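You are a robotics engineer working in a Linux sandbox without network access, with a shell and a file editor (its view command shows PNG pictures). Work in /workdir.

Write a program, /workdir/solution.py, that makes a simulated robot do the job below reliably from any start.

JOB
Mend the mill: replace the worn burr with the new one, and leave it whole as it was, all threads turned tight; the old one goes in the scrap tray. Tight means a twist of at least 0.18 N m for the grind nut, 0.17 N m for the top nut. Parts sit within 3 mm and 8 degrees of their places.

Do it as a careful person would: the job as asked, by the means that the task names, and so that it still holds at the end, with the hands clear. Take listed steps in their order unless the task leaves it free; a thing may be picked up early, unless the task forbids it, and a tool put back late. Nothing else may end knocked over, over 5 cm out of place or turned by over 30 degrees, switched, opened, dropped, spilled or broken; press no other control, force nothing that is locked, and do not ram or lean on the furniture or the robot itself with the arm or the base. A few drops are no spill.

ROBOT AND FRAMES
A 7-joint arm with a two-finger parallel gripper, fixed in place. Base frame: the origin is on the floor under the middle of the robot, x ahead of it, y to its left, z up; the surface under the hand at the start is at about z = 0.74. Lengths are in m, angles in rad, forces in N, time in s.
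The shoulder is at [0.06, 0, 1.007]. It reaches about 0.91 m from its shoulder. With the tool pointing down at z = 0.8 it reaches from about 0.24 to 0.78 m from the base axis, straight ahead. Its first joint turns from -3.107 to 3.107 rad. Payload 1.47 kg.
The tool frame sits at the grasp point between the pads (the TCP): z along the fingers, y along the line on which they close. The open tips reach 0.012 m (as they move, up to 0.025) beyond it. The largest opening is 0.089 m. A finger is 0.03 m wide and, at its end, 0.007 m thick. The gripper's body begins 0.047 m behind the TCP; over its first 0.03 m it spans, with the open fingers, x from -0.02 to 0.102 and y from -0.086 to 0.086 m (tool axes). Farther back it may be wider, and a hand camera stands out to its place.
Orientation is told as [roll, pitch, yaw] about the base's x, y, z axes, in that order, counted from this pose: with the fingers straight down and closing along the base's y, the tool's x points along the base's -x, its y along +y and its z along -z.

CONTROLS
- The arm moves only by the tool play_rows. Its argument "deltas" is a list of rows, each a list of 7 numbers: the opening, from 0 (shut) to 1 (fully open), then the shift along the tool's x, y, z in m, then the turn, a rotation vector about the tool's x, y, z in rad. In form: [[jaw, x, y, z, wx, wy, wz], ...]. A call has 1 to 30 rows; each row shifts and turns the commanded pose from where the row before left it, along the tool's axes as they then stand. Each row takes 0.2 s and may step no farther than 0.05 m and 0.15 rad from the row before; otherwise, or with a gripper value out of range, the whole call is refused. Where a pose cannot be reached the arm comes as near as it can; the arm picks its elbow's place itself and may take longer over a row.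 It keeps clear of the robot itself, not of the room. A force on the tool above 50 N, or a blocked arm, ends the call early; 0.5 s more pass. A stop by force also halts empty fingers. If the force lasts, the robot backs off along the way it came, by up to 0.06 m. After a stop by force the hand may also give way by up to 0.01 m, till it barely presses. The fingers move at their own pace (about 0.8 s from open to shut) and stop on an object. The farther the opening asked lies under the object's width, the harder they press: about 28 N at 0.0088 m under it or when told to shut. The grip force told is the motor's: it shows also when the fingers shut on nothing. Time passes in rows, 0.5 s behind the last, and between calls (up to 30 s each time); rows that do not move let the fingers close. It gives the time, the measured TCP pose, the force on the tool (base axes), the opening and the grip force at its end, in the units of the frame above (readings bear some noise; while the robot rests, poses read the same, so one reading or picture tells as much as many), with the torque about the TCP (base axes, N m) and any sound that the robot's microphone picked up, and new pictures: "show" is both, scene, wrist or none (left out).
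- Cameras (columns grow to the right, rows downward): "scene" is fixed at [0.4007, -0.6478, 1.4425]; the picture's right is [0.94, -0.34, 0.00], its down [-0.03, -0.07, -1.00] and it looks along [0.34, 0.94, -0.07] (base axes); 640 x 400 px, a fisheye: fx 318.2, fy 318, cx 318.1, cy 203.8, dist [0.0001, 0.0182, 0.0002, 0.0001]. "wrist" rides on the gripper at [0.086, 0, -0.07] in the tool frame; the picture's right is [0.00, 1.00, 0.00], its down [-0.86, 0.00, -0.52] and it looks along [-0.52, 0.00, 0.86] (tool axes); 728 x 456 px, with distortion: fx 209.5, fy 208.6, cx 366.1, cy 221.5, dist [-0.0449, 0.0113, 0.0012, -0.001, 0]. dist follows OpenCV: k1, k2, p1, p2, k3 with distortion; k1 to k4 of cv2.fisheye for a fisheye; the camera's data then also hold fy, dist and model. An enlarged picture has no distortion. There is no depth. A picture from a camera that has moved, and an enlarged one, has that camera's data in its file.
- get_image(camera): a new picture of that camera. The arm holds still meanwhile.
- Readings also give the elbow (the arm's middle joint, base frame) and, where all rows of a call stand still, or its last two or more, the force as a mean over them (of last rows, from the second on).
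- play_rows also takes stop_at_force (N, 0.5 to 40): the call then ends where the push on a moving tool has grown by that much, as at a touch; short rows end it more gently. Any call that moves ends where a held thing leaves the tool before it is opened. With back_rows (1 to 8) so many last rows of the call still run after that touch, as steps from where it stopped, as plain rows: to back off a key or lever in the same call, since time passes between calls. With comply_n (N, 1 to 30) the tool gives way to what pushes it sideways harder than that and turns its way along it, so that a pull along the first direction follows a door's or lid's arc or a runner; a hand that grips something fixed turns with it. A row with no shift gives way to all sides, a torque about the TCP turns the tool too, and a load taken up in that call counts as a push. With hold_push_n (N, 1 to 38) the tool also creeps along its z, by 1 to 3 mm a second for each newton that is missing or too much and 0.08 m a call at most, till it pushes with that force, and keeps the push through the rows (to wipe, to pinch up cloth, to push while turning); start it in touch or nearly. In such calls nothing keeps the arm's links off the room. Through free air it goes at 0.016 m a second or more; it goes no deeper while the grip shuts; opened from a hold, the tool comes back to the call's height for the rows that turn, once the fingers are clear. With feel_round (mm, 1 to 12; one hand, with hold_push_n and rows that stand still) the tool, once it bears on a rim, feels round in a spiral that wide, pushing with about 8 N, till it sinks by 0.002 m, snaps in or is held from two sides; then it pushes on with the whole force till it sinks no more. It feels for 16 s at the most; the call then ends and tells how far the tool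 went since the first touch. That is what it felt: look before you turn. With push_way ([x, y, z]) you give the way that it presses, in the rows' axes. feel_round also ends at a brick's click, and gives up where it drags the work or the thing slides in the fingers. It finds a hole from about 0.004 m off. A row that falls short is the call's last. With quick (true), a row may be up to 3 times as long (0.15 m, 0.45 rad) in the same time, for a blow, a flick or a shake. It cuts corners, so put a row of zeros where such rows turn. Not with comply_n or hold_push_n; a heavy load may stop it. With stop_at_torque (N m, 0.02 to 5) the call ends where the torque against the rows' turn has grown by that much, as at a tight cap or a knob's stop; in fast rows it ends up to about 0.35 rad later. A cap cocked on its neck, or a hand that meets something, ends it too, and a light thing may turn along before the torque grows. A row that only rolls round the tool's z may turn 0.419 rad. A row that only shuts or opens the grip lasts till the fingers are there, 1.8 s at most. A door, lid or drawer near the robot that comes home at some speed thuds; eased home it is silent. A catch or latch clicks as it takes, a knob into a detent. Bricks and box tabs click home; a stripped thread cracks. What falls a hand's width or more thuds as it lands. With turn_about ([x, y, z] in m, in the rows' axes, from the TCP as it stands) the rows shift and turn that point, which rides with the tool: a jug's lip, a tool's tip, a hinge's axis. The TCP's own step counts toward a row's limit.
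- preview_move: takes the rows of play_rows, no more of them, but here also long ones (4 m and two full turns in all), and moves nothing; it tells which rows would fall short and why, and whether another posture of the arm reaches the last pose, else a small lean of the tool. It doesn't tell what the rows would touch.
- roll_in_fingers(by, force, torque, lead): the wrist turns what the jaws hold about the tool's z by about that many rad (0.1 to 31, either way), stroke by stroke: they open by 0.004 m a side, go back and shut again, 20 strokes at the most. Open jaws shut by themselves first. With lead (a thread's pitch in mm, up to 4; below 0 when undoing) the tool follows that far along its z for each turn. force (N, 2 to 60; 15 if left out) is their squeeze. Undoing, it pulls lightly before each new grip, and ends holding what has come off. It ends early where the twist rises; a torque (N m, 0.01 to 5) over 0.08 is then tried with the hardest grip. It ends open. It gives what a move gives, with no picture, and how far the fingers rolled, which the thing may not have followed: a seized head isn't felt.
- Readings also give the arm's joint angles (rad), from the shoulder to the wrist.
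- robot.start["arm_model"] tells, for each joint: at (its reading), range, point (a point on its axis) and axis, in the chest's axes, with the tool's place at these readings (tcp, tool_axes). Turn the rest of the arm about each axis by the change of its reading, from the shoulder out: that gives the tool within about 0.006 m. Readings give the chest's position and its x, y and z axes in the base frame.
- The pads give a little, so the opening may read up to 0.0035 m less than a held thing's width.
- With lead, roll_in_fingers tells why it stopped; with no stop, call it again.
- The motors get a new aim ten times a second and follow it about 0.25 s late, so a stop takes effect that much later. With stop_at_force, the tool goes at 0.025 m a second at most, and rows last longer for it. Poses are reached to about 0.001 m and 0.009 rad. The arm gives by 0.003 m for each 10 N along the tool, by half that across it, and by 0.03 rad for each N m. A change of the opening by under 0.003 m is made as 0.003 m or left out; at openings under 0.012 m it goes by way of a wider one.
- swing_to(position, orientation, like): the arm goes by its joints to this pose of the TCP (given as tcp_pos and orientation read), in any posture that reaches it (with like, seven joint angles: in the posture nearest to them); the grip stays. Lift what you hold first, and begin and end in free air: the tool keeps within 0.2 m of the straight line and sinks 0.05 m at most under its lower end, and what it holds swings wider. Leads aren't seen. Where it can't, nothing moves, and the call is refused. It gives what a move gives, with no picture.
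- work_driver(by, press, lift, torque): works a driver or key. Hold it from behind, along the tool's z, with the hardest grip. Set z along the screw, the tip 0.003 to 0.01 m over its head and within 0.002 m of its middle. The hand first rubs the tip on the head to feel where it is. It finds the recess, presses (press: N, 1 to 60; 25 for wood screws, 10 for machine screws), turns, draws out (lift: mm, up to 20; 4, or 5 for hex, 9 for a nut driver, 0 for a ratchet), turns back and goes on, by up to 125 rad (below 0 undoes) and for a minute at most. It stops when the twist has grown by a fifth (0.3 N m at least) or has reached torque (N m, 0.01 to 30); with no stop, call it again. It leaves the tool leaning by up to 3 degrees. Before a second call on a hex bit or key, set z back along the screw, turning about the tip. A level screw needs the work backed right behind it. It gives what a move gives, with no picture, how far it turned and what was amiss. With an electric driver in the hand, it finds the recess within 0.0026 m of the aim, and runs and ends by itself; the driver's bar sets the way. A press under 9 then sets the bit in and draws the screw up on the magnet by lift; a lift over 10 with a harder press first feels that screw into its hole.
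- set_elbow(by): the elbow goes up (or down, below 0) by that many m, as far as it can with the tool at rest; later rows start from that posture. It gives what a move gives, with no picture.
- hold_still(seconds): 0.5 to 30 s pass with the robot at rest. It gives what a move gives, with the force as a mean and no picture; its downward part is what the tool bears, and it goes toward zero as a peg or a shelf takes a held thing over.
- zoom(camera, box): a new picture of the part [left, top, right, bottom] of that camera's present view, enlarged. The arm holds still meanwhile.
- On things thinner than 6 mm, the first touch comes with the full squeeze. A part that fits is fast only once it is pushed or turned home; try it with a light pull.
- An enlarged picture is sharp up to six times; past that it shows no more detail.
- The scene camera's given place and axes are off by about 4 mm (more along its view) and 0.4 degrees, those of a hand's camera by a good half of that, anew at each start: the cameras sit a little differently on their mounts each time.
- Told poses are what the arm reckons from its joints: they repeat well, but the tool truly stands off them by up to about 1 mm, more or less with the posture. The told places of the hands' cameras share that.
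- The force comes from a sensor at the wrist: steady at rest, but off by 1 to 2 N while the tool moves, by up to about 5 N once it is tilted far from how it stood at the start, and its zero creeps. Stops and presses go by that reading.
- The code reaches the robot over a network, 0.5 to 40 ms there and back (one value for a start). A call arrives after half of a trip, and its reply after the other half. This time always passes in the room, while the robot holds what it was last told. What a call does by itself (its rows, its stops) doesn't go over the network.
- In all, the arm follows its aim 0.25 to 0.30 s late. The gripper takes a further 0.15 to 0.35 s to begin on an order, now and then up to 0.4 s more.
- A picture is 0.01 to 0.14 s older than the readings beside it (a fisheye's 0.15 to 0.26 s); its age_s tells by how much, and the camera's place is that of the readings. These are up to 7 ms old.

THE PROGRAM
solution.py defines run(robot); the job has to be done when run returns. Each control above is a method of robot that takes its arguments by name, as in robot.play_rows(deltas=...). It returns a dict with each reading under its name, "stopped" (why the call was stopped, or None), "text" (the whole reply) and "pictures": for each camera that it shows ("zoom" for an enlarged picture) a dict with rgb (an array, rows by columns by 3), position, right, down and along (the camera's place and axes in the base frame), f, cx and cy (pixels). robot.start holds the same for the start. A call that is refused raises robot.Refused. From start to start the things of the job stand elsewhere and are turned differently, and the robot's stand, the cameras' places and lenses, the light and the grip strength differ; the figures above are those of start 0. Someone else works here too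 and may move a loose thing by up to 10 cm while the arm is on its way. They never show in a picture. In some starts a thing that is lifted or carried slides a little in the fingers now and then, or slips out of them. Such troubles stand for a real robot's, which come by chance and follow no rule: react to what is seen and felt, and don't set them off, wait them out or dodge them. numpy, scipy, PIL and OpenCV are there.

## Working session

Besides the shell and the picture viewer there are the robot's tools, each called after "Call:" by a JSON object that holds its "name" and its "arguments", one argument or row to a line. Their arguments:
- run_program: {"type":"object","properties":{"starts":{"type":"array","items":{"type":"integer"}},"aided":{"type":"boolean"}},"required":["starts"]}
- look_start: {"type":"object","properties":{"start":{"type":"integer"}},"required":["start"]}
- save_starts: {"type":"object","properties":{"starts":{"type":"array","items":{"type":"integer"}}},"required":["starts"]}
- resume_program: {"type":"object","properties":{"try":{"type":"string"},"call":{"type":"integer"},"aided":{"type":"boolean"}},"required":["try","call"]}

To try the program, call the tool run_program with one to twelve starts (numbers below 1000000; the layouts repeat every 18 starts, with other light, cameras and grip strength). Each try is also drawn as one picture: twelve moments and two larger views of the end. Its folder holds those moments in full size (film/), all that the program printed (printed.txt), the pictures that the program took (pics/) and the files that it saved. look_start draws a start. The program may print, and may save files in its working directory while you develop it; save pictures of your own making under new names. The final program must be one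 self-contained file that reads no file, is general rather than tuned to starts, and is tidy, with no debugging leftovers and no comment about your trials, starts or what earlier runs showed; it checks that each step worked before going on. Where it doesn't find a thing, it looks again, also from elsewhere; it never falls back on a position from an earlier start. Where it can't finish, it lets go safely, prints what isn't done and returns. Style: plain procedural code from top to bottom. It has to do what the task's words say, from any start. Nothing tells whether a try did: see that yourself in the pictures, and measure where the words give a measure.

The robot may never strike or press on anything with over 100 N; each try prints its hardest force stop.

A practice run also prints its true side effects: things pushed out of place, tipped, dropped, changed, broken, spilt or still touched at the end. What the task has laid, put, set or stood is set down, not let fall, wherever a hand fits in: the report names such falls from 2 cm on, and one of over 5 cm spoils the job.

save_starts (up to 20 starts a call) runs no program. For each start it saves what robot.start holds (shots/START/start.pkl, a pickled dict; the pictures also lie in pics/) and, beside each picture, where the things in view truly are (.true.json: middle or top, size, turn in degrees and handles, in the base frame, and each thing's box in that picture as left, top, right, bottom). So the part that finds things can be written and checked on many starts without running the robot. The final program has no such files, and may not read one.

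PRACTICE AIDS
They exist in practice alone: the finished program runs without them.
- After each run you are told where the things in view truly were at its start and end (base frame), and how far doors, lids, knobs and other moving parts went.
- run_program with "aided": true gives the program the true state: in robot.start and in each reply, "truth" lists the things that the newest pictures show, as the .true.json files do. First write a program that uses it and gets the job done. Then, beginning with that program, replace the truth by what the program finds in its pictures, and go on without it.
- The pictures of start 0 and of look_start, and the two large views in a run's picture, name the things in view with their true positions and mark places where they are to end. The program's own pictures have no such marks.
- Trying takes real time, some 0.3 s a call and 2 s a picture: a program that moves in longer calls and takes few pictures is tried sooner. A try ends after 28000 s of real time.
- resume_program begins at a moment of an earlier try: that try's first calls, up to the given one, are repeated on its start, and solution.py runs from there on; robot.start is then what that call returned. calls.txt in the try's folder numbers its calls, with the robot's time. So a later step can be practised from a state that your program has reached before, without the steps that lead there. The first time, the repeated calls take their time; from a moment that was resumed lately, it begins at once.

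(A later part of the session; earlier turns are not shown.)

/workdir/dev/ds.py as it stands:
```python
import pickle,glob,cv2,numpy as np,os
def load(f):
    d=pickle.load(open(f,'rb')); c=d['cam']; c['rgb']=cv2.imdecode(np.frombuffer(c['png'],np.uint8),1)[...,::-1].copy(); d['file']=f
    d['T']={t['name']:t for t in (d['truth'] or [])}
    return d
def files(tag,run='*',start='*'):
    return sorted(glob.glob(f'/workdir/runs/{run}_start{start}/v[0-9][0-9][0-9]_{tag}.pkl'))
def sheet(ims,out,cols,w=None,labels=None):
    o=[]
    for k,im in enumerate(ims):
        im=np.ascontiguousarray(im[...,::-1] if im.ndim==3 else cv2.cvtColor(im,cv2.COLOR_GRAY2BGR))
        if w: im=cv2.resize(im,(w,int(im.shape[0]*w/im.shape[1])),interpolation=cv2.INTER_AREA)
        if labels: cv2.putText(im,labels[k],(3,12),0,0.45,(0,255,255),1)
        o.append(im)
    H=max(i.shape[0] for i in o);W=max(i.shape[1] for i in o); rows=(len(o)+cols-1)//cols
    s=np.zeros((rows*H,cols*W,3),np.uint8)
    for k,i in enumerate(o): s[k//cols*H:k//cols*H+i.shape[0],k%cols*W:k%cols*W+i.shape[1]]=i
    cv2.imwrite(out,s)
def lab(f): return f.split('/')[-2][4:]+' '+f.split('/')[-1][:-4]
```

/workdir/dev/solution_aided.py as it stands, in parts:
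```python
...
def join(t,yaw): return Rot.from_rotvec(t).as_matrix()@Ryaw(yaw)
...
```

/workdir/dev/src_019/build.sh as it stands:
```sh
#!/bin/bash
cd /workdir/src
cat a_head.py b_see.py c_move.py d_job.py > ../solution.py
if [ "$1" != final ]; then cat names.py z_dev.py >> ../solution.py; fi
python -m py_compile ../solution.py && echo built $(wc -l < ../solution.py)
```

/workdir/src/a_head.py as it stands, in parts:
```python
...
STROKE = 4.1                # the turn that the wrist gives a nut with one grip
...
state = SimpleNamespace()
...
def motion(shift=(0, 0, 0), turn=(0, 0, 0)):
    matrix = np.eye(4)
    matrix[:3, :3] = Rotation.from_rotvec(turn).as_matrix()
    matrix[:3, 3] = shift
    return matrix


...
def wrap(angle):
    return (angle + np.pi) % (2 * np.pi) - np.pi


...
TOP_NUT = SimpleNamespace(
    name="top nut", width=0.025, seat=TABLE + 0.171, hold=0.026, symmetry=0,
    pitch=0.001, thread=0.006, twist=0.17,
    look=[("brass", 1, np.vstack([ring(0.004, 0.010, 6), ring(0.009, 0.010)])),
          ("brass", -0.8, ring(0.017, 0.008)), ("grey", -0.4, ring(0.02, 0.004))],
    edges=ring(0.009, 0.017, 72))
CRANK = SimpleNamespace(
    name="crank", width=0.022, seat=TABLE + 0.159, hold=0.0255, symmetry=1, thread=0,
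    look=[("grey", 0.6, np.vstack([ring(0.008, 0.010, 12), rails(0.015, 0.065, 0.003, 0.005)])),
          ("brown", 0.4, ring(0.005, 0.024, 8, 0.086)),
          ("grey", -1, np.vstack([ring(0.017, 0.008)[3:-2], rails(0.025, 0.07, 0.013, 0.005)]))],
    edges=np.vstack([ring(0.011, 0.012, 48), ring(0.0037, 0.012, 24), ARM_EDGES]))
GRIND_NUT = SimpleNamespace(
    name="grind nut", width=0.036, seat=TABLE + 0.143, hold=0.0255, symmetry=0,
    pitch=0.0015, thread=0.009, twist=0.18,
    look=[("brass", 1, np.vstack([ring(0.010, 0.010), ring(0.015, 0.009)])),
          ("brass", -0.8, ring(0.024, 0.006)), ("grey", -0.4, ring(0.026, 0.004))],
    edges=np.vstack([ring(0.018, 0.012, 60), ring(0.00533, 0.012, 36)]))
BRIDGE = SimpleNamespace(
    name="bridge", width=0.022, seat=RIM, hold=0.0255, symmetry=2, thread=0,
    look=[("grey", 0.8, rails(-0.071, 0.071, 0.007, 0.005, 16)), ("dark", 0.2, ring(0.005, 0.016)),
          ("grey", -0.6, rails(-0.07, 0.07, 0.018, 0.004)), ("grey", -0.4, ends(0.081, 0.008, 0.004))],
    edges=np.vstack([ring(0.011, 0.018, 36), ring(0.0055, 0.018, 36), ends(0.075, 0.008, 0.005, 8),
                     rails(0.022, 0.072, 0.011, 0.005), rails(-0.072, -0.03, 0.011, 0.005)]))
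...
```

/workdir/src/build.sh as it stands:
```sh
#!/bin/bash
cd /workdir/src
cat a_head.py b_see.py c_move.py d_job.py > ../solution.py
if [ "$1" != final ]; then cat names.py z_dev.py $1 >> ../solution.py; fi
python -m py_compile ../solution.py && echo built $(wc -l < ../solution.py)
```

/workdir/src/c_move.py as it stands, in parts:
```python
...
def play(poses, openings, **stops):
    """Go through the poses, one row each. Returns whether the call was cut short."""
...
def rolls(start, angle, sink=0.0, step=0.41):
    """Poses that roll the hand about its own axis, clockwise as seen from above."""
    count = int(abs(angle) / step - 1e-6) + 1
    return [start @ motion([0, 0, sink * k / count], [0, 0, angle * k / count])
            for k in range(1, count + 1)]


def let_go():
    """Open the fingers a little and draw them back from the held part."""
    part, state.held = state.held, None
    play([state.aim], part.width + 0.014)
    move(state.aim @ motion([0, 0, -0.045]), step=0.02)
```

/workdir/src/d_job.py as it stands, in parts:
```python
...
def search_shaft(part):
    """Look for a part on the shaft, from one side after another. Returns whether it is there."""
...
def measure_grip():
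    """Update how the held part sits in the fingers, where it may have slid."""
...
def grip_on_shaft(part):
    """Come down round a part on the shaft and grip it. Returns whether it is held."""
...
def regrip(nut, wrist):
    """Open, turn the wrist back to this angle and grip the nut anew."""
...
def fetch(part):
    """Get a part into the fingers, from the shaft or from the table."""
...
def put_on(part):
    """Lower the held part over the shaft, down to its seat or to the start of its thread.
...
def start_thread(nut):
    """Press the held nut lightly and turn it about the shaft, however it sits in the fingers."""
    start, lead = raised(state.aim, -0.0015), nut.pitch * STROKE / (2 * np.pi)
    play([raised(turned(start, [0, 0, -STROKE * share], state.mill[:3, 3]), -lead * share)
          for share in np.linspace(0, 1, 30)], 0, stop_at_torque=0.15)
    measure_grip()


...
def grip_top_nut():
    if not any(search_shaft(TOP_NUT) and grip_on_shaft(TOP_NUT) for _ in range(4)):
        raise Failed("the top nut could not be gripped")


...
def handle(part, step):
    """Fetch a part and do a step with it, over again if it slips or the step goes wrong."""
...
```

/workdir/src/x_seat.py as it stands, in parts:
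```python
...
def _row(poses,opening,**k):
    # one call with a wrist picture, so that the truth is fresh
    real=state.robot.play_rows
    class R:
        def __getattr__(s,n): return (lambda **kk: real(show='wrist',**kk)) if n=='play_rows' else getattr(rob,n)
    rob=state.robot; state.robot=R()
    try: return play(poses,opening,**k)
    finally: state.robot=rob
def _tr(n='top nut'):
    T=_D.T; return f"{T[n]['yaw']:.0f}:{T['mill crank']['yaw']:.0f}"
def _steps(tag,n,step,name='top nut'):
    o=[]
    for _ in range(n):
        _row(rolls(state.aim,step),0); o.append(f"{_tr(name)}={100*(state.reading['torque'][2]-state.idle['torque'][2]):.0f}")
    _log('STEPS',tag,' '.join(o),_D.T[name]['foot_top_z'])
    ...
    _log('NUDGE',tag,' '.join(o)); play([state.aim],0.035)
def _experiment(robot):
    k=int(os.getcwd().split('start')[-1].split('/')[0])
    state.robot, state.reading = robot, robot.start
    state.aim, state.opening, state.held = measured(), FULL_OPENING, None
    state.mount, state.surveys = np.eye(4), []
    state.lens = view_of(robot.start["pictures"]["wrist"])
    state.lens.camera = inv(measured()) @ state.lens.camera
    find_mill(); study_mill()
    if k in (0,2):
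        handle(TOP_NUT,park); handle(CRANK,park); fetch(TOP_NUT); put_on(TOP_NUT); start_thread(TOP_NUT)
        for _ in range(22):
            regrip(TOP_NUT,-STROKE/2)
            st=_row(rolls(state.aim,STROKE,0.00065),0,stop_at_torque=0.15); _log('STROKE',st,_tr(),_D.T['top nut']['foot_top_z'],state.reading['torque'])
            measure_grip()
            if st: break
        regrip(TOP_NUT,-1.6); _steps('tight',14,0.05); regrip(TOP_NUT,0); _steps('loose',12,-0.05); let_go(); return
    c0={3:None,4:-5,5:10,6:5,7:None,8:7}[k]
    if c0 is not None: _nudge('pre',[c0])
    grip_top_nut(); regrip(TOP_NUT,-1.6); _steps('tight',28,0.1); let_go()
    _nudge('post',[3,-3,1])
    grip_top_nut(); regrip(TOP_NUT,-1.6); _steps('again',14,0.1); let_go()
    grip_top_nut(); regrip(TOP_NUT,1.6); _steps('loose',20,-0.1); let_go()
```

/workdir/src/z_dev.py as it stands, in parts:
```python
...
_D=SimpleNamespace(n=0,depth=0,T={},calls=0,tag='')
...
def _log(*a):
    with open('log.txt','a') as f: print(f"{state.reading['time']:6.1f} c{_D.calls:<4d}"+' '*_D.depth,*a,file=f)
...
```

```bash
cd /workdir; f(){ awk -v a=$2 -v b=$3 '{c=substr($2,2)+0} c>=a&&c<=b' runs/$1/moves.txt | sed 's/ q\[[^]]*\]//; s/grip_on_shaft_topnut//; s/play_rows//' | cut -c1-210; }; echo stuck1; f 021_start4 72 82; echo; f 021_start4 119 125; echo stuck2; f 021_start4 410 419; f 021_start4 456 464; echo normal; f 021_start4 303 309; echo nocrank;  grep -n "STROKE True" runs/022_start2/log.txt
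```

```text
stuck1
  79.5 c72   n1 {} p[0.6849, 0.0799, 0.9366] o[0.0, 0.002, 1.217] F[0.3, -0.2, 0.5] T[0.0, -0.04, -0.01] gap0.0244  []
  83.1 c77   n1 {} p[0.6848, 0.0799, 0.9366] o[0.0, 0.002, 1.217] F[-0.1, -0.1, 0.5] T[0.01, -0.02, 0.0] gap0.0357  []
  83.8 c78   n1 {} p[0.6849, 0.0797, 0.9377] o[0.0, 0.002, 1.217] F[0.0, -0.1, 0.5] T[0.02, -0.01, 0.0] gap0.0357  []
  87.6 c79   n12 {} p[0.6854, 0.0799, 0.9379] o[0.005, -0.002, -0.962] F[1.9, 0.9, 0.3] T[0.0, -0.06, 0.02] gap0.0244  []
  92.7 c80   n21 {'stop_at_torque': 0.22} p[0.6848, 0.0803, 0.9371] o[-0.002, -0.003, 1.229] F[-0.6, 1.3, 0.2] T[0.03, -0.03, -0.01] gap0.0244 stopped in row 21: the torque grew by the amount asked; the  []
  94.1 c81   n1 {} p[0.6848, 0.0803, 0.9372] o[-0.002, -0.003, 1.234] F[-0.2, 0.1, 0.2] T[0.0, -0.02, 0.0] gap0.0384  []
  95.4 c82   n3 {} p[0.6849, 0.0805, 0.982] o[-0.002, -0.003, 1.234] F[-0.2, -0.1, 0.3] T[0.01, -0.04, 0.0] gap0.0384  []

 131.8 c120   n1 {} p[0.6847, 0.0793, 0.9371] o[0.0, 0.002, 1.22] F[-0.1, 0.1, 0.3] T[-0.02, -0.02, 0.0] gap0.0357  []
 132.6 c121   n1 {} p[0.6847, 0.0793, 0.937] o[0.0, 0.002, 1.22] F[-0.1, 0.0, 0.2] T[0.0, -0.01, 0.0] gap0.0357  []
 136.2 c122   n10 {} p[0.6853, 0.0796, 0.9371] o[0.003, -0.002, -1.412] F[1.7, 0.5, 0.1] T[0.02, -0.08, 0.02] gap0.0244  []
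 136.9 c123   n1 {} p[0.6849, 0.0803, 0.9369] o[0.002, 0.0, -1.504] F[0.5, 1.1, 0.1] T[-0.01, -0.06, 0.27] gap0.0248  []
 138.1 c124   n1 {} p[0.6852, 0.0793, 0.937] o[0.002, 0.0, -1.515] F[-0.2, 0.0, 0.2] T[0.0, -0.04, 0.0] gap0.0389  []
 139.3 c125   n3 {} p[0.6847, 0.0799, 0.9816] o[0.002, 0.0, -1.515] F[0.0, 0.1, 0.1] T[-0.04, 0.0, 0.0] gap0.0389  []
stuck2
 453.5 c411   n1 {} p[0.6847, 0.0795, 0.9368] o[0.0, -0.002, 1.22] F[-0.1, 0.0, 0.3] T[-0.01, -0.02, 0.0] gap0.0357  []
 454.2 c412   n1 {} p[0.6847, 0.0795, 0.9369] o[-0.001, -0.002, 1.22] F[-0.2, 0.1, 0.3] T[-0.03, -0.03, 0.0] gap0.0357  []
 458.0 c413   n12 {} p[0.6851, 0.0803, 0.9373] o[0.002, 0.0, -0.963] F[1.7, 0.6, 0.1] T[0.01, -0.07, 0.03] gap0.0239  []
 459.4 c414   n1 {} p[0.6843, 0.0801, 0.9374] o[0.002, 0.0, -0.963] F[-0.2, 0.0, 0.1] T[0.0, -0.03, -0.01] gap0.0357  []
 460.1 c415   n1 {} p[0.6843, 0.0801, 0.9374] o[0.002, 0.0, -0.963] F[-0.3, 0.0, 0.1] T[-0.01, -0.05, -0.01] gap0.0357  []
 462.9 c416   n6 {} p[0.6845, 0.0802, 0.9372] o[-0.003, 0.002, -3.016] F[-0.2, 0.5, 0.3] T[0.04, 0.0, 0.0] gap0.0244  []
 480.5 c417  roll_in_fingers n0 {} p[0.6849, 0.0812, 0.9368] o[-0.004, 0.002, 1.386] F[-0.2, 0.1, 0.0] T[-0.03, -0.02, -0.01] gap0.0375 the twist at the wrist rose to the torque asked for []
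 481.2 c418   n1 {} p[0.6849, 0.0811, 0.9368] o[-0.004, 0.002, 1.386] F[-0.1, 0.1, 0.0] T[-0.03, -0.01, -0.01] gap0.0375  []
 482.4 c419   n3 {} p[0.6847, 0.081, 0.9811] o[-0.002, 0.003, 1.386] F[-0.2, 0.2, -0.2] T[-0.03, -0.04, 0.0] gap0.0375  []
 519.3 c457   n1 {} p[0.6848, 0.0802, 0.9371] o[0.002, 0.0, 1.222] F[-0.1, 0.4, 0.2] T[-0.06, -0.02, 0.0] gap0.0361  []
 520.1 c458   n1 {} p[0.6847, 0.0801, 0.9371] o[0.002, 0.002, 1.222] F[-0.1, 0.3, 0.3] T[-0.05, -0.02, 0.0] gap0.0361  []
 523.7 c459   n10 {} p[0.6849, 0.0802, 0.9369] o[0.005, 0.0, -1.412] F[2.4, 0.7, 0.2] T[-0.05, -0.05, -0.01] gap0.0248  []
 524.4 c460   n1 {} p[0.6849, 0.0804, 0.9369] o[0.001, 0.0, -1.51] F[0.9, 0.9, 0.2] T[-0.03, 0.0, 0.18] gap0.0248  []
 525.2 c461   n1 {} p[0.6849, 0.0805, 0.9369] o[0.002, 0.0, -1.609] F[0.9, 0.2, 0.3] T[-0.04, -0.05, 0.13] gap0.0248  []
 526.0 c462   n1 {} p[0.6849, 0.0806, 0.9369] o[0.002, 0.0, -1.709] F[0.3, 0.4, 0.1] T[-0.03, -0.03, 0.14] gap0.0244  []
 527.0 c463   n1 {} p[0.685, 0.0812, 0.9369] o[0.005, 0.002, -1.801] F[3.0, 2.0, 0.1] T[0.0, -0.03, 0.35] gap0.0244  []
 528.1 c464   n1 {} p[0.6843, 0.0797, 0.9367] o[-0.002, 0.0, -1.813] F[-0.2, 0.1, 0.1] T[-0.02, -0.03, -0.01] gap0.0389  []
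normal
 338.6 c304   n1 {} p[0.6845, 0.08, 0.9372] o[0.0, 0.003, 1.222] F[0.0, -0.1, 0.3] T[0.02, 0.0, 0.0] gap0.0357  []
 339.4 c305   n1 {} p[0.6845, 0.0799, 0.9373] o[0.0, 0.003, 1.222] F[0.0, -0.1, 0.2] T[0.01, 0.0, 0.01] gap0.0357  []
 342.9 c306   n11 {} p[0.685, 0.0802, 0.9375] o[0.003, 0.0, -0.962] F[1.0, 0.4, 0.7] T[0.01, -0.05, 0.01] gap0.0239  []
 345.6 c307   n10 {'stop_at_torque': 0.22} p[0.685, 0.0801, 0.937] o[0.002, 0.0, 1.686] F[-0.2, 0.2, 0.2] T[-0.03, 0.01, -0.19] gap0.0239 stopped in row 10: the torque grew by the amount asked; the  []
 346.7 c308   n1 {} p[0.685, 0.0801, 0.937] o[0.0, 0.0, 1.688] F[-0.1, 0.1, 0.2] T[-0.02, -0.01, -0.01] gap0.0384  []
 347.9 c309   n3 {} p[0.6847, 0.0802, 0.9817] o[0.002, 0.0, 1.686] F[0.0, 0.0, -0.1] T[0.0, 0.0, 0.0] gap0.0384  []
nocrank
86: 312.3 c225  STROKE True 94:-62 [0.911, 0.93] [-0.02, -0.04, -0.1]
```

```bash
cd /workdir; cat > dev/cz.py <<'E'
import sys,glob,pickle,numpy as np,os
name=sys.argv[2]; key=name.replace(' ','')
for s in sys.argv[3:]:
    on=False;o=[];last=None
    for f in sorted(glob.glob(f'/workdir/runs/{sys.argv[1]}_start{s}/v*.pkl')):
        if 'start_thread_'+key in f: on=True
        if 'jobend' in f: break
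        if not on: continue
        r=pickle.load(open(f,'rb')); T={t['name']:t for t in r['truth'] or []}
        if name in T:
            t=T[name]; x=f"{t['yaw']:.0f}:{t['foot_top_z'][0]*1000%100:.0f}/{t['centre'][2]*1000%100:.0f}/{t['foot_top_z'][1]*1000%100:.0f}"
            if x!=last: o.append(x)
            last=x
    print(s,' '.join(o[:14]))
E
python dev/cz.py 020 'top nut' 1 4 5 6 7 11 12 15; python dev/cz.py 022 'top nut' 0 2;  python dev/cz.py 020 'grind nut' 1 4 5 6 7 11 12 15
```

```text
1 -83:16/25/35 41:15/25/34 167:15/24/34 -68:14/23/33 57:13/23/32 -178:13/22/32 -54:12/22/31 72:11/21/30 -163:11/20/30 145:11/20/30 76:10/20/29 -48:11/21/30 140:11/20/30 75:10/20/29
4 -91:16/25/35 33:15/25/34 159:15/24/34 -77:14/23/33 49:13/23/32 174:13/22/32 -61:12/22/31 64:11/21/30 -172:11/20/30 135:11/20/30 65:10/20/29 -71:11/21/30 114:11/20/30 64:10/20/29
5 -85:16/25/35 41:15/25/34 168:15/24/34 -67:14/23/33 57:13/23/32 -179:13/22/32 -54:12/22/31 73:11/21/30 -161:11/20/30 130:11/20/30 75:10/20/29 -50:11/21/30 120:11/20/30 80:10/20/29
6 -84:16/25/35 43:15/25/34 168:15/24/34 -67:14/24/33 58:13/23/32 -177:13/22/32 -51:12/22/31 74:11/21/30 -162:11/20/30 145:11/20/30 81:10/20/29 -49:11/21/30 122:11/20/30 70:10/20/29
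7 -89:16/25/35 36:15/25/34 161:15/24/34 -73:14/23/33 52:13/23/32 177:13/22/32 -58:12/22/31 67:11/21/30 -168:11/20/30 142:11/20/30 64:10/20/29 -77:11/20/30 125:11/20/30 64:10/20/29
11 -118:16/25/35 7:15/25/34 133:15/24/34 -103:14/23/33 22:13/23/32 147:13/22/32 -89:12/22/31 37:11/21/30 164:11/20/30 94:11/20/30 37:10/20/29 -110:11/20/30 87:11/20/30 41:10/20/29
12 -70:16/25/35 54:15/25/34 179:15/24/34 -56:14/23/33 69:13/23/32 -165:13/22/32 -40:12/22/31 85:11/21/30 -150:11/20/30 145:11/20/30 88:10/20/29 -45:11/21/30 134:11/20/30 92:10/20/29
15 -83:16/25/35 41:15/25/34 165:15/24/34 -70:14/23/33 54:13/23/32 180:13/22/32 -53:12/22/31 72:11/21/30 -164:11/20/30 133:11/20/30 74:10/20/29 -56:11/21/30 113:11/20/30 74:10/20/29
0 -148:16/25/35 -24:15/25/34 100:15/24/34 -135:14/23/33 -10:13/23/32 116:13/22/32 -118:12/22/31 7:11/21/30 132:11/20/30 105:11/20/30 102:11/20/30 99:11/20/30 97:11/20/30 94:11/20/30
2 -140:16/25/35 -14:15/25/34 113:15/24/34 -122:14/24/33 2:13/23/32 127:13/22/32 -108:12/22/31 18:11/21/30 144:11/20/30 94:11/20/30 93:11/20/30 94:11/20/30 97:11/20/30 99:11/20/30
1 18:91/97/3 143:90/96/2 -93:89/95/1 32:88/94/0 157:87/93/99 -78:86/92/98 48:85/91/97 172:84/90/96 -63:83/89/95 -125:83/89/95 -129:83/89/95
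4 40:91/97/3 164:90/96/2 -67:89/95/1 57:88/94/0 -179:87/93/99 -54:86/92/98 71:85/91/97 -163:84/90/96 -37:83/89/95 -96:83/89/95 -106:83/89/95
5 28:91/97/3 152:90/96/2 -83:89/95/1 42:88/94/0 169:87/93/99 -67:86/92/98 58:85/91/97 -177:84/90/96 -52:83/89/95 -97:83/89/95 -118:83/89/95
6 31:91/97/3 156:90/96/2 -76:89/95/1 48:88/94/0 173:87/93/99 -61:86/92/98 63:85/91/97 -171:84/90/96 -45:83/89/95 -107:83/89/95 -110:83/89/95
7 50:91/97/3 174:90/96/2 -62:89/95/1 63:88/94/0 -172:87/93/99 -47:86/92/98 79:85/91/97 -157:84/90/96 -32:83/89/95 -84:83/89/95 -92:83/89/95
11 42:91/97/3 167:90/96/2 -69:89/95/1 56:88/94/0 -180:87/93/99 -55:86/92/98 70:85/91/97 -164:84/90/96 -40:83/89/95 -101:83/89/95 -106:83/89/95
12 31:91/97/3 156:90/96/2 -79:89/95/1 46:88/94/0 171:87/93/99 -64:86/92/98 61:85/91/97 -174:84/90/96 -49:83/89/95 -100:83/89/95 -115:83/89/95
15 39:91/97/3 163:90/96/2 -72:89/95/1 52:88/94/0 177:87/93/99 -58:86/92/98 68:85/91/97 -169:84/90/96 -44:83/89/95 -103:83/89/95 -104:83/89/95
```

```bash
cd /workdir; cat dev/lib.py | head -40; ls runs/022_start0/v*.pkl | sed 's/.*\///' | tr '\n' ' ' | cut -c1-2500
```

```text
import sys,time,re; sys.path.insert(0,'/workdir/dev')
from ds import *
exec(open('/workdir/src/a_head.py').read()+open('/workdir/src/b_see.py').read())
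np.set_printoptions(precision=2,suppress=True,linewidth=180)
state.mount=np.eye(4)
def sn(f): return int(f.split('/')[-2].split('start')[1])
def get(f):
    d=load(f); state.mount=d['mount']; return d,view_of(d['cam'])
def vf(run,start,n): return glob.glob(f'/workdir/runs/{run:03d}_start{start}/v{n:03d}_*.pkl')[0]
def tpose(t):
    c=np.array(t['centre'][:2]); a=np.radians(t['yaw'])
    if 'crank' in t['name']: c=c-0.044*heading(a)
    return level(c,t['foot_top_z'][0],a)
def hand(d): 
    H=np.eye(4); H[:3,:3]=Rotation.from_euler('xyz',d['o']).as_matrix(); H[:3,3]=d['p']; return H@np.diag([-1.,1,-1,1])
def draw(view,pose,edges,col=(0,255,0),im=None):
    im=np.clip(view.rgb,0,255).astype(np.uint8).copy() if im is None else im
    for p in project(view,transform(pose,edges[:,:3])): cv2.circle(im,(int(p[0]*16),int(p[1]*16)),16,col,-1,cv2.LINE_AA,4)
    return im
v001_find_mill_.pkl v002_find_mill_.pkl v003_study_mill_.pkl v004_study_mill_.pkl v005_study_mill_.pkl v006_study_mill_.pkl v007_study_mill_.pkl v008_study_mill_.pkl v009_study_mill_.pkl v010_study_mill_.pkl v011_search_shaft_topnut.pkl v012_search_shaft_topnut.pkl v013_grip_on_shaft_topnut.pkl v014_grip_on_shaft_topnut.pkl v015_unscrew_topnut.pkl v016_unscrew_topnut.pkl v017_unscrew_topnut.pkl v018_unscrew_topnut.pkl v019_unscrew_topnut.pkl v020_unscrew_topnut.pkl v021_unscrew_topnut.pkl v022_unscrew_topnut.pkl v023_unscrew_topnut.pkl v024_unscrew_topnut.pkl v025_park_topnut.pkl v026_search_shaft_crank.pkl v027_search_shaft_crank.pkl v028_grip_on_shaft_crank.pkl v029_grip_on_shaft_crank.pkl v030_park_crank.pkl v031_search_table_topnut.pkl v032_search_table_topnut.pkl v033_pick_up_topnut.pkl v034_search_table_topnut.pkl v035_search_table_topnut.pkl v036_pick_up_topnut.pkl v037_pick_up_topnut.pkl v038_pick_up_topnut.pkl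 v039_put_on_topnut.pkl v040_put_on_topnut.pkl v041_put_on_topnut.pkl v042_start_thread_topnut.pkl v043_start_thread_topnut.pkl v044_start_thread_topnut.pkl v045_start_thread_topnut.pkl v046_start_thread_topnut.pkl v047_start_thread_topnut.pkl v048_start_thread_topnut.pkl v049_start_thread_topnut.pkl v050_start_thread_topnut.pkl v051_start_thread_topnut.pkl v052_start_thread_topnut.pkl v053_start_thread_topnut.pkl v054_start_thread_topnut.pkl v055_start_thread_topnut.pkl v056_start_thread_topnut.pkl v057_start_thread_topnut.pkl v058_start_thread_topnut.pkl v059_start_thread_topnut.pkl v060_start_thread_topnut.pkl v061_start_thread_topnut.pkl v062_start_thread_topnut.pkl v063_start_thread_topnut.pkl v064_start_thread_topnut.pkl v065_start_thread_topnut.pkl v066_start_thread_topnut.pkl v067_start_thread_topnut.pkl v068_start_thread_topnut.pkl v069_start_thread_topnut.pkl v070_start_thread_topnut.pkl v071_start_thread_topnut.pkl v072_start_thread_topnut.pkl v073_start_thread_topnut.pkl v074_start_thread_topnut.pkl v075_start_thread_topnut.pkl v076_start_thread_topnut.pkl v077_start_thread_topnut.pkl v078_start_thread_topnut.pkl v079_start_thread_topnut.pkl v080_start_thread_topnut.pkl v081_start_thread_topnut.pkl v082_start_thread_topnut.pkl v083_start_thread_topnut.pkl v084_start_thread_topnut.pkl v085_start_thread_topnut.pkl v086_start_thread_topnut.pkl v087_end.pkl 
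```

```bash
cd /workdir; python - <<'E'
import pickle,cv2,numpy as np
ims=[]
for n in ('v039_put_on_topnut','v027_search_shaft_crank','v040_put_on_topnut','v014_grip_on_shaft_topnut','v060_start_thread_topnut','v028_grip_on_shaft_crank'):
    d=pickle.load(open(f'runs/022_start0/{n}.pkl','rb')); im=cv2.imdecode(np.frombuffer(d['cam']['png'],np.uint8),1)
    h,w=im.shape[:2]; s=500/max(h,w); im=cv2.resize(im,None,fx=s,fy=s); o=np.zeros((500,500,3),np.uint8); o[:im.shape[0],:im.shape[1]]=im; ims.append(o)
cv2.imwrite('dev/t.png',np.vstack([np.hstack(ims[:3]),np.hstack(ims[3:])]))
E
```

```text
(no output)
```

View /workdir/dev/t.png

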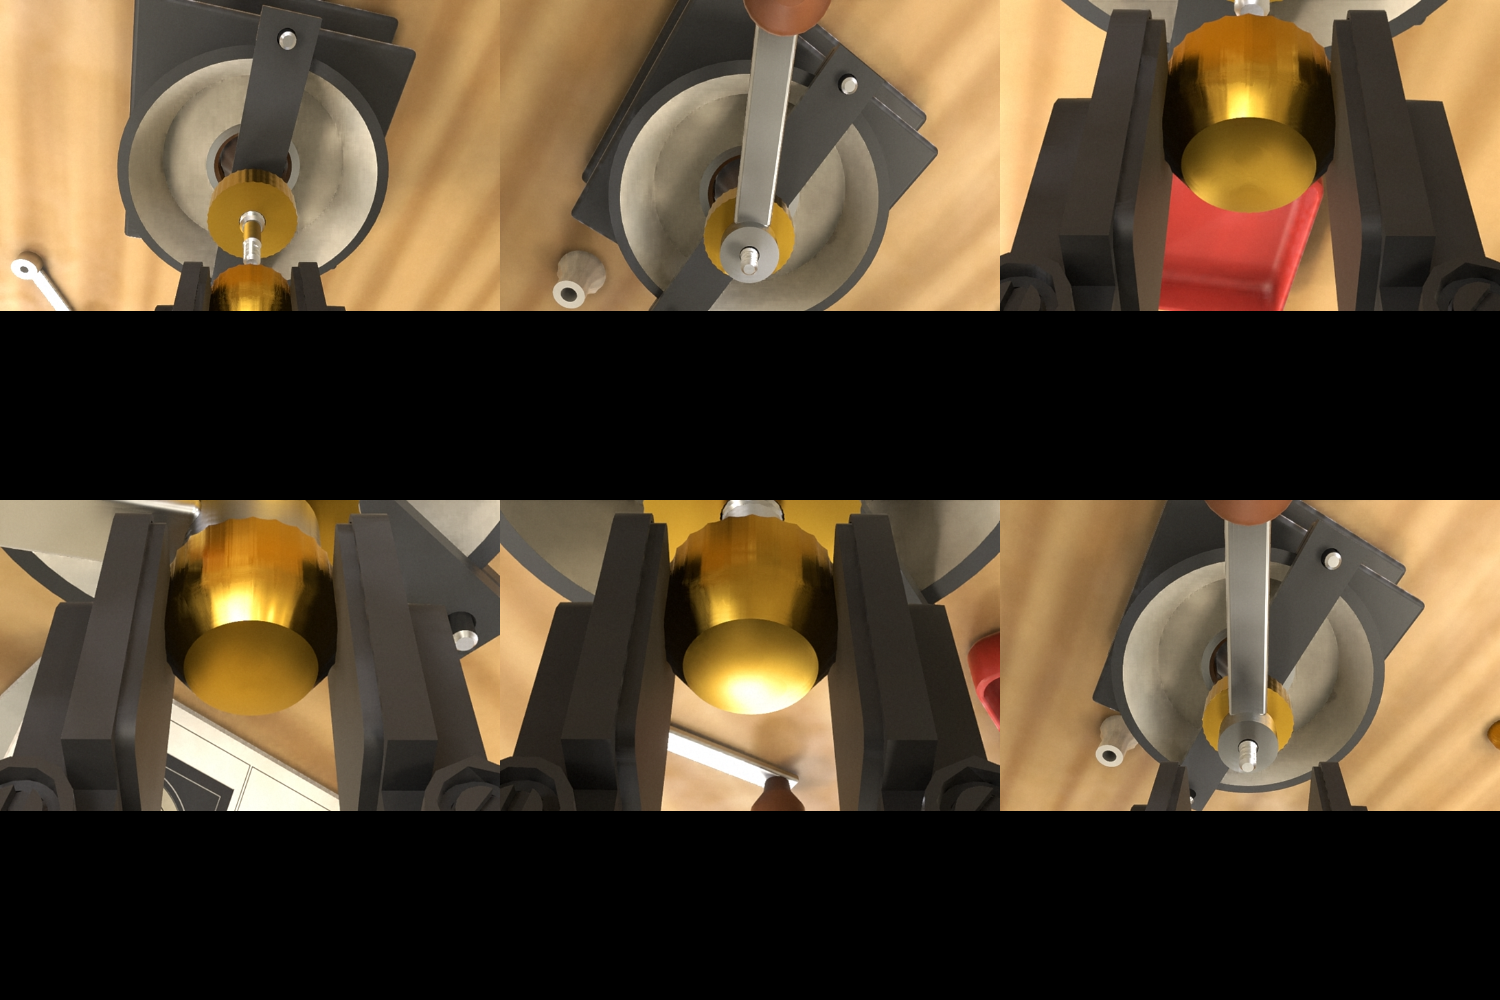

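```bash
cd /workdir/src; python - <<'E'
s=open('x_seat.py').read()
head=s[:s.index("    if k in (0,2):")]
head=head.replace("def _experiment(robot):",'''def _yaw(n='top nut'): return np.radians(_D.T[n]['yaw'])
def _cycle(tag,nut,ref,back,push,fast=0.41,n=9,side=0,pre=0.5):
    # ref: reference yaw of the nut; loosen to ref+back, run in to ref+pre, then slow steps
    name=nut.name
    regrip(nut,1.8); _row([state.aim],0); a=wrap(ref+1.2-_yaw(name))-1.2+back
    _row(rolls(state.aim,-a,-a*nut.pitch/6.28),0); measure_grip(); regrip(nut,-2.3)
    a=back-pre
    if push or side: play([motion([side*0.001,0,-push*0.0003])@state.aim]*2,0)
    _row(rolls(state.aim,a,a*nut.pitch/6.28,fast),0)
    f=np.array(state.reading['force'])-state.idle['force']
    _steps(f'{tag} back{back} push{push} fast{fast} side{side} F{f.round(1)}',n,0.14,name)
def _experiment(robot):''')
body='''    if k in (0,2):
        handle(TOP_NUT,park); handle(CRANK,park); fetch(TOP_NUT); put_on(TOP_NUT); start_thread(TOP_NUT)
        for _ in range(22):
            regrip(TOP_NUT,-STROKE/2)
            st=_row(rolls(state.aim,STROKE,0.00065),0,stop_at_torque=0.15); measure_grip()
            if st: break
        ref=_yaw()
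        for back,push in ((1,0),(3,0),(3,10),(3,-10),(3,20),(3,0)): _cycle('nocrank',TOP_NUT,ref,back,push,pre=0.8)
        let_go(); return
    if k in (3,5):
        handle(TOP_NUT,park); handle(CRANK,park); search_shaft(GRIND_NUT); grip_on_shaft(GRIND_NUT)
        regrip(GRIND_NUT,-1); _steps('fresh grind',10,0.07,'grind nut')
        for back,push in ((3,0),(3,10)): _cycle('bridge',GRIND_NUT,-np.pi/2,back,push,n=7)
        let_go(); handle(GRIND_NUT,park); handle(BRIDGE,park); fetch(GRIND_NUT); put_on(GRIND_NUT); start_thread(GRIND_NUT)
        for _ in range(22):
            regrip(GRIND_NUT,-STROKE/2)
            st=_row(rolls(state.aim,STROKE,0.001),0,stop_at_torque=0.15); measure_grip(); _log('STROKE',st,_tr('grind nut'),_D.T['grind nut']['foot_top_z'])
            if st: break
        _cycle('nobridge',GRIND_NUT,_yaw('grind nut'),3,0,pre=0.8)
        let_go(); return
    grip_top_nut(); rng=np.random.default_rng(k)
    for i in range(10):
        _cycle('crank',TOP_NUT,-np.pi/2,3,[0,10,-10,20,0][i%5],rng.choice([0.1,0.2,0.41]),side=rng.choice([0,0,1.5]),pre=0.3)
    let_go()
'''
open('x_seat2.py','w').write(head+body)
E
./build.sh x_seat2.py
```

```text
built 1245
```

Call:
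{"name": "run_program", "arguments": {
  "starts": [0,2,3,5,4,22,6,7],
  "aided": true
}}

```text
start 0: the program ran to its end; ended at 453 s after 354 calls; force stops 0; side effects: none; picture: runs/023_start0/film.png
truly, at the start (base frame, m): new burr middle [0.682, -0.027, 0.757], turned -99.0 degrees; bearing bridge middle [0.635, -0.17, 0.874], turned -90.0 degrees; mill crank middle [0.66, -0.206, 0.917], turned -55.0 degrees; grind nut middle [0.635, -0.17, 0.889], turned -90.0 degrees; top nut middle [0.635, -0.17, 0.92], turned -90.0 degrees; worn burr middle [0.635, -0.17, 0.848], turned -90.0 degrees; mill scrap top [0.665, -0.43, 0.744], turned -90.0 degrees; hand coffee mill middle [0.635, -0.17, 0.831], turned -90.0 degrees
truly, at the end (base frame, m): new burr middle [0.682, -0.027, 0.757], turned -99.0 degrees; bearing bridge middle [0.635, -0.17, 0.874], turned -90.0 degrees; mill crank middle [0.487, -0.38, 0.758], turned -62.0 degrees; grind nut middle [0.635, -0.17, 0.889], turned -90.0 degrees; top nut middle [0.635, -0.17, 0.92], turned 100.0 degrees; worn burr middle [0.635, -0.17, 0.848], turned -90.0 degrees; mill scrap top [0.665, -0.43, 0.744], turned -90.0 degrees; hand coffee mill middle [0.635, -0.17, 0.831], turned -90.0 degrees; coffee mill drawer middle [0.624, -0.17, 0.77], slid to 0.0 (shut 0.0, open 0.06); scrap tray middle [0.665, -0.43, 0.752], turned -90.0 degrees; leaflet middle [0.895, 0.12, 0.873], turned -85.0 degrees
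truly, parts that move: coffee mill drawer slides from 0 (shut) to 60 (open) mm: 0 at the start, 0 to 0 on the way, 0 at the end

start 2: the program ran to its end; ended at 475 s after 366 calls; force stops 0; side effects: none; picture: runs/023_start2/film.png
truly, at the start (base frame, m): new burr middle [0.613, 0.283, 0.757], turned 37.0 degrees; bearing bridge middle [0.635, 0.08, 0.874], turned -90.0 degrees; mill crank middle [0.66, 0.044, 0.917], turned -55.0 degrees; grind nut middle [0.635, 0.08, 0.889], turned -90.0 degrees; top nut middle [0.635, 0.08, 0.92], turned -90.0 degrees; worn burr middle [0.635, 0.08, 0.848], turned -90.0 degrees; mill scrap top [0.665, -0.18, 0.744], turned -90.0 degrees
truly, at the end (base frame, m): new burr middle [0.613, 0.283, 0.757], turned 37.0 degrees; bearing bridge middle [0.635, 0.08, 0.874], turned -90.0 degrees; mill crank middle [0.487, -0.129, 0.758], turned -62.0 degrees; grind nut middle [0.635, 0.08, 0.889], turned -90.0 degrees; top nut middle [0.635, 0.08, 0.92], turned 92.0 degrees; worn burr middle [0.635, 0.08, 0.848], turned -90.0 degrees; mill scrap top [0.665, -0.18, 0.744], turned -90.0 degrees; hand coffee mill middle [0.635, 0.08, 0.831], turned -90.0 degrees; coffee mill drawer middle [0.624, 0.08, 0.77], slid to 0.0 (shut 0.0, open 0.06); leaflet middle [0.848, 0.308, 0.873], turned -91.0 degrees; scrap tray middle [0.665, -0.18, 0.752], turned -90.0 degrees
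truly, parts that move: coffee mill drawer slides from 0 (shut) to 60 (open) mm: 0 at the start, 0 to 0 on the way, 0 at the end

start 3: the program ran to its end; ended at 590 s after 432 calls; force stops 0; side effects: none; picture: runs/023_start3/film.png
truly, at the start (base frame, m): new burr middle [0.587, 0.193, 0.757], turned -77.0 degrees; bearing bridge middle [0.635, 0.03, 0.874], turned -90.0 degrees; mill crank middle [0.66, -0.006, 0.917], turned -55.0 degrees; grind nut middle [0.635, 0.03, 0.889], turned -90.0 degrees; top nut middle [0.635, 0.03, 0.92], turned -90.0 degrees; worn burr middle [0.635, 0.03, 0.848], turned -90.0 degrees; mill scrap top [0.665, -0.23, 0.744], turned -90.0 degrees; hand coffee mill middle [0.635, 0.03, 0.831], turned -90.0 degrees
truly, at the end (base frame, m): new burr middle [0.587, 0.193, 0.757], turned -77.0 degrees; bearing bridge middle [0.495, 0.309, 0.749], turned -90.0 degrees; mill crank middle [0.486, -0.18, 0.758], turned -62.0 degrees; grind nut middle [0.635, 0.03, 0.889], turned 74.0 degrees; top nut middle [0.395, 0.02, 0.749], turned -17.0 degrees; worn burr middle [0.635, 0.03, 0.848], turned -90.0 degrees; mill scrap top [0.665, -0.23, 0.744], turned -90.0 degrees; hand coffee mill middle [0.635, 0.03, 0.831], turned -90.0 degrees; coffee mill drawer middle [0.624, 0.03, 0.77], slid to 0.0 (shut 0.0, open 0.06); scrap tray middle [0.665, -0.23, 0.752], turned -90.0 degrees; leaflet middle [0.81, 0.353, 0.873], turned -105.0 degrees
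truly, parts that move: coffee mill drawer slides from 0 (shut) to 60 (open) mm: 0 at the start, 0 to 0 on the way, 0 at the end

start 5: the program ran to its end; ended at 584 s after 432 calls; force stops 0; side effects: none; picture: runs/023_start5/film.png
truly, at the start (base frame, m): new burr middle [0.57, 0.162, 0.757], turned 35.0 degrees; bearing bridge middle [0.635, 0.03, 0.874], turned -90.0 degrees; mill crank middle [0.66, -0.006, 0.917], turned -55.0 degrees; grind nut middle [0.635, 0.03, 0.889], turned -90.0 degrees; top nut middle [0.635, 0.03, 0.92], turned -90.0 degrees; worn burr middle [0.635, 0.03, 0.848], turned -90.0 degrees; mill scrap top [0.665, -0.23, 0.744], turned -90.0 degrees
truly, at the end (base frame, m): new burr middle [0.57, 0.162, 0.757], turned 35.0 degrees; bearing bridge middle [0.575, 0.31, 0.749], turned -90.0 degrees; mill crank middle [0.487, -0.181, 0.758], turned -62.0 degrees; grind nut middle [0.635, 0.03, 0.889], turned 75.0 degrees; top nut middle [0.396, 0.02, 0.749], turned -18.0 degrees; worn burr middle [0.635, 0.03, 0.848], turned -90.0 degrees; mill scrap top [0.665, -0.23, 0.744], turned -90.0 degrees; hand coffee mill middle [0.635, 0.03, 0.831], turned -90.0 degrees; coffee mill drawer middle [0.624, 0.03, 0.77], slid to 0.0 (shut 0.0, open 0.06); scrap tray middle [0.665, -0.23, 0.752], turned -90.0 degrees; leaflet middle [0.889, 0.336, 0.873], turned -83.0 degrees
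truly, parts that move: coffee mill drawer slides from 0 (shut) to 60 (open) mm: 0 at the start, 0 to 0 on the way, 0 at the end

start 4: the program ran to its end; ended at 281 s after 248 calls; force stops 0; side effects: none; picture: runs/023_start4/film.png
truly, at the start (base frame, m): new burr middle [0.507, 0.195, 0.757], turned -100.0 degrees; bearing bridge middle [0.685, 0.08, 0.874], turned -90.0 degrees; mill crank middle [0.71, 0.044, 0.917], turned -55.0 degrees; grind nut middle [0.685, 0.08, 0.889], turned -90.0 degrees; top nut middle [0.685, 0.08, 0.92], turned -90.0 degrees; worn burr middle [0.685, 0.08, 0.848], turned -90.0 degrees; mill scrap top [0.715, -0.18, 0.744], turned -90.0 degrees
truly, at the end (base frame, m): new burr middle [0.507, 0.195, 0.757], turned -100.0 degrees; bearing bridge middle [0.685, 0.08, 0.874], turned -90.0 degrees; mill crank middle [0.707, 0.042, 0.916], turned -60.0 degrees; grind nut middle [0.685, 0.08, 0.889], turned -90.0 degrees; top nut middle [0.685, 0.08, 0.92], turned -75.0 degrees; worn burr middle [0.685, 0.08, 0.848], turned -90.0 degrees; mill scrap top [0.715, -0.18, 0.744], turned -90.0 degrees; hand coffee mill middle [0.685, 0.08, 0.831], turned -90.0 degrees; coffee mill drawer middle [0.674, 0.08, 0.77], slid to 0.0 (shut 0.0, open 0.06); scrap tray middle [0.715, -0.18, 0.752], turned -90.0 degrees; leaflet middle [0.933, 0.42, 0.873], turned -94.0 degrees
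truly, parts that move: coffee mill drawer slides from 0 (shut) to 60 (open) mm: 0 at the start, 0 to 0 on the way, 0 at the end

start 22: the program ran to its end; ended at 301 s after 248 calls; force stops 0; side effects: none; picture: runs/023_start22/film.png
truly, at the start (base frame, m): new burr middle [0.507, 0.195, 0.757], turned -100.0 degrees; bearing bridge middle [0.685, 0.08, 0.874], turned -90.0 degrees; mill crank middle [0.71, 0.044, 0.917], turned -55.0 degrees; grind nut middle [0.685, 0.08, 0.889], turned -90.0 degrees; top nut middle [0.685, 0.08, 0.92], turned -90.0 degrees; worn burr middle [0.685, 0.08, 0.848], turned -90.0 degrees; mill scrap top [0.715, -0.18, 0.744], turned -90.0 degrees
truly, at the end (base frame, m): new burr middle [0.507, 0.195, 0.757], turned -100.0 degrees; bearing bridge middle [0.685, 0.08, 0.874], turned -90.0 degrees; mill crank middle [0.707, 0.041, 0.916], turned -61.0 degrees; grind nut middle [0.685, 0.08, 0.889], turned -90.0 degrees; top nut middle [0.685, 0.08, 0.92], turned -75.0 degrees; worn burr middle [0.685, 0.08, 0.848], turned -90.0 degrees; mill scrap top [0.715, -0.18, 0.744], turned -90.0 degrees; hand coffee mill middle [0.685, 0.08, 0.831], turned -90.0 degrees; coffee mill drawer middle [0.674, 0.08, 0.77], slid to 0.0 (shut 0.0, open 0.06); scrap tray middle [0.715, -0.18, 0.752], turned -90.0 degrees; leaflet middle [0.933, 0.42, 0.873], turned -94.0 degrees
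truly, parts that move: coffee mill drawer slides from 0 (shut) to 60 (open) mm: 0 at the start, 0 to 0 on the way, 0 at the end

start 6: the program ran to its end; ended at 274 s after 248 calls; force stops 0; side effects: none; picture: runs/023_start6/film.png
truly, at the start (base frame, m): new burr middle [0.404, 0.027, 0.757], turned -36.0 degrees; bearing bridge middle [0.635, -0.02, 0.874], turned -90.0 degrees; mill crank middle [0.66, -0.056, 0.917], turned -55.0 degrees; grind nut middle [0.635, -0.02, 0.889], turned -90.0 degrees; top nut middle [0.635, -0.02, 0.92], turned -90.0 degrees; worn burr middle [0.635, -0.02, 0.848], turned -90.0 degrees; mill scrap top [0.665, -0.28, 0.744], turned -90.0 degrees
truly, at the end (base frame, m): new burr middle [0.404, 0.027, 0.757], turned -36.0 degrees; bearing bridge middle [0.635, -0.02, 0.874], turned -90.0 degrees; mill crank middle [0.658, -0.058, 0.917], turned -59.0 degrees; grind nut middle [0.635, -0.02, 0.889], turned -90.0 degrees; top nut middle [0.635, -0.02, 0.92], turned -91.0 degrees; worn burr middle [0.635, -0.02, 0.848], turned -90.0 degrees; mill scrap top [0.665, -0.28, 0.744], turned -90.0 degrees; hand coffee mill middle [0.635, -0.02, 0.831], turned -90.0 degrees; coffee mill drawer middle [0.624, -0.02, 0.77], slid to 0.0 (shut 0.0, open 0.06); scrap tray middle [0.665, -0.28, 0.752], turned -90.0 degrees
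truly, parts that move: coffee mill drawer slides from 0 (shut) to 60 (open) mm: 0 at the start, 0 to 0 on the way, 0 at the end

start 7: the program ran to its end; ended at 286 s after 248 calls; force stops 0; side effects: none; picture: runs/023_start7/film.png
truly, at the start (base frame, m): new burr middle [0.783, 0.003, 0.757], turned 65.0 degrees; bearing bridge middle [0.635, 0.03, 0.874], turned -90.0 degrees; mill crank middle [0.66, -0.006, 0.917], turned -55.0 degrees; grind nut middle [0.635, 0.03, 0.889], turned -90.0 degrees; top nut middle [0.635, 0.03, 0.92], turned -90.0 degrees; worn burr middle [0.635, 0.03, 0.848], turned -90.0 degrees; mill scrap top [0.665, -0.23, 0.744], turned -90.0 degrees
truly, at the end (base frame, m): new burr middle [0.783, 0.003, 0.757], turned 65.0 degrees; bearing bridge middle [0.635, 0.03, 0.874], turned -90.0 degrees; mill crank middle [0.657, -0.008, 0.916], turned -60.0 degrees; grind nut middle [0.635, 0.03, 0.889], turned -90.0 degrees; top nut middle [0.635, 0.03, 0.92], turned -75.0 degrees; worn burr middle [0.635, 0.03, 0.848], turned -90.0 degrees; mill scrap top [0.665, -0.23, 0.744], turned -90.0 degrees; hand coffee mill middle [0.635, 0.03, 0.831], turned -90.0 degrees; coffee mill drawer middle [0.624, 0.03, 0.77], slid to 0.0 (shut 0.0, open 0.06); scrap tray middle [0.665, -0.23, 0.752], turned -90.0 degrees; leaflet middle [0.801, 0.376, 0.873], turned -91.0 degrees
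truly, parts that move: coffee mill drawer slides from 0 (shut) to 60 (open) mm: 0 at the start, 0 to 0 on the way, 0 at the end
```

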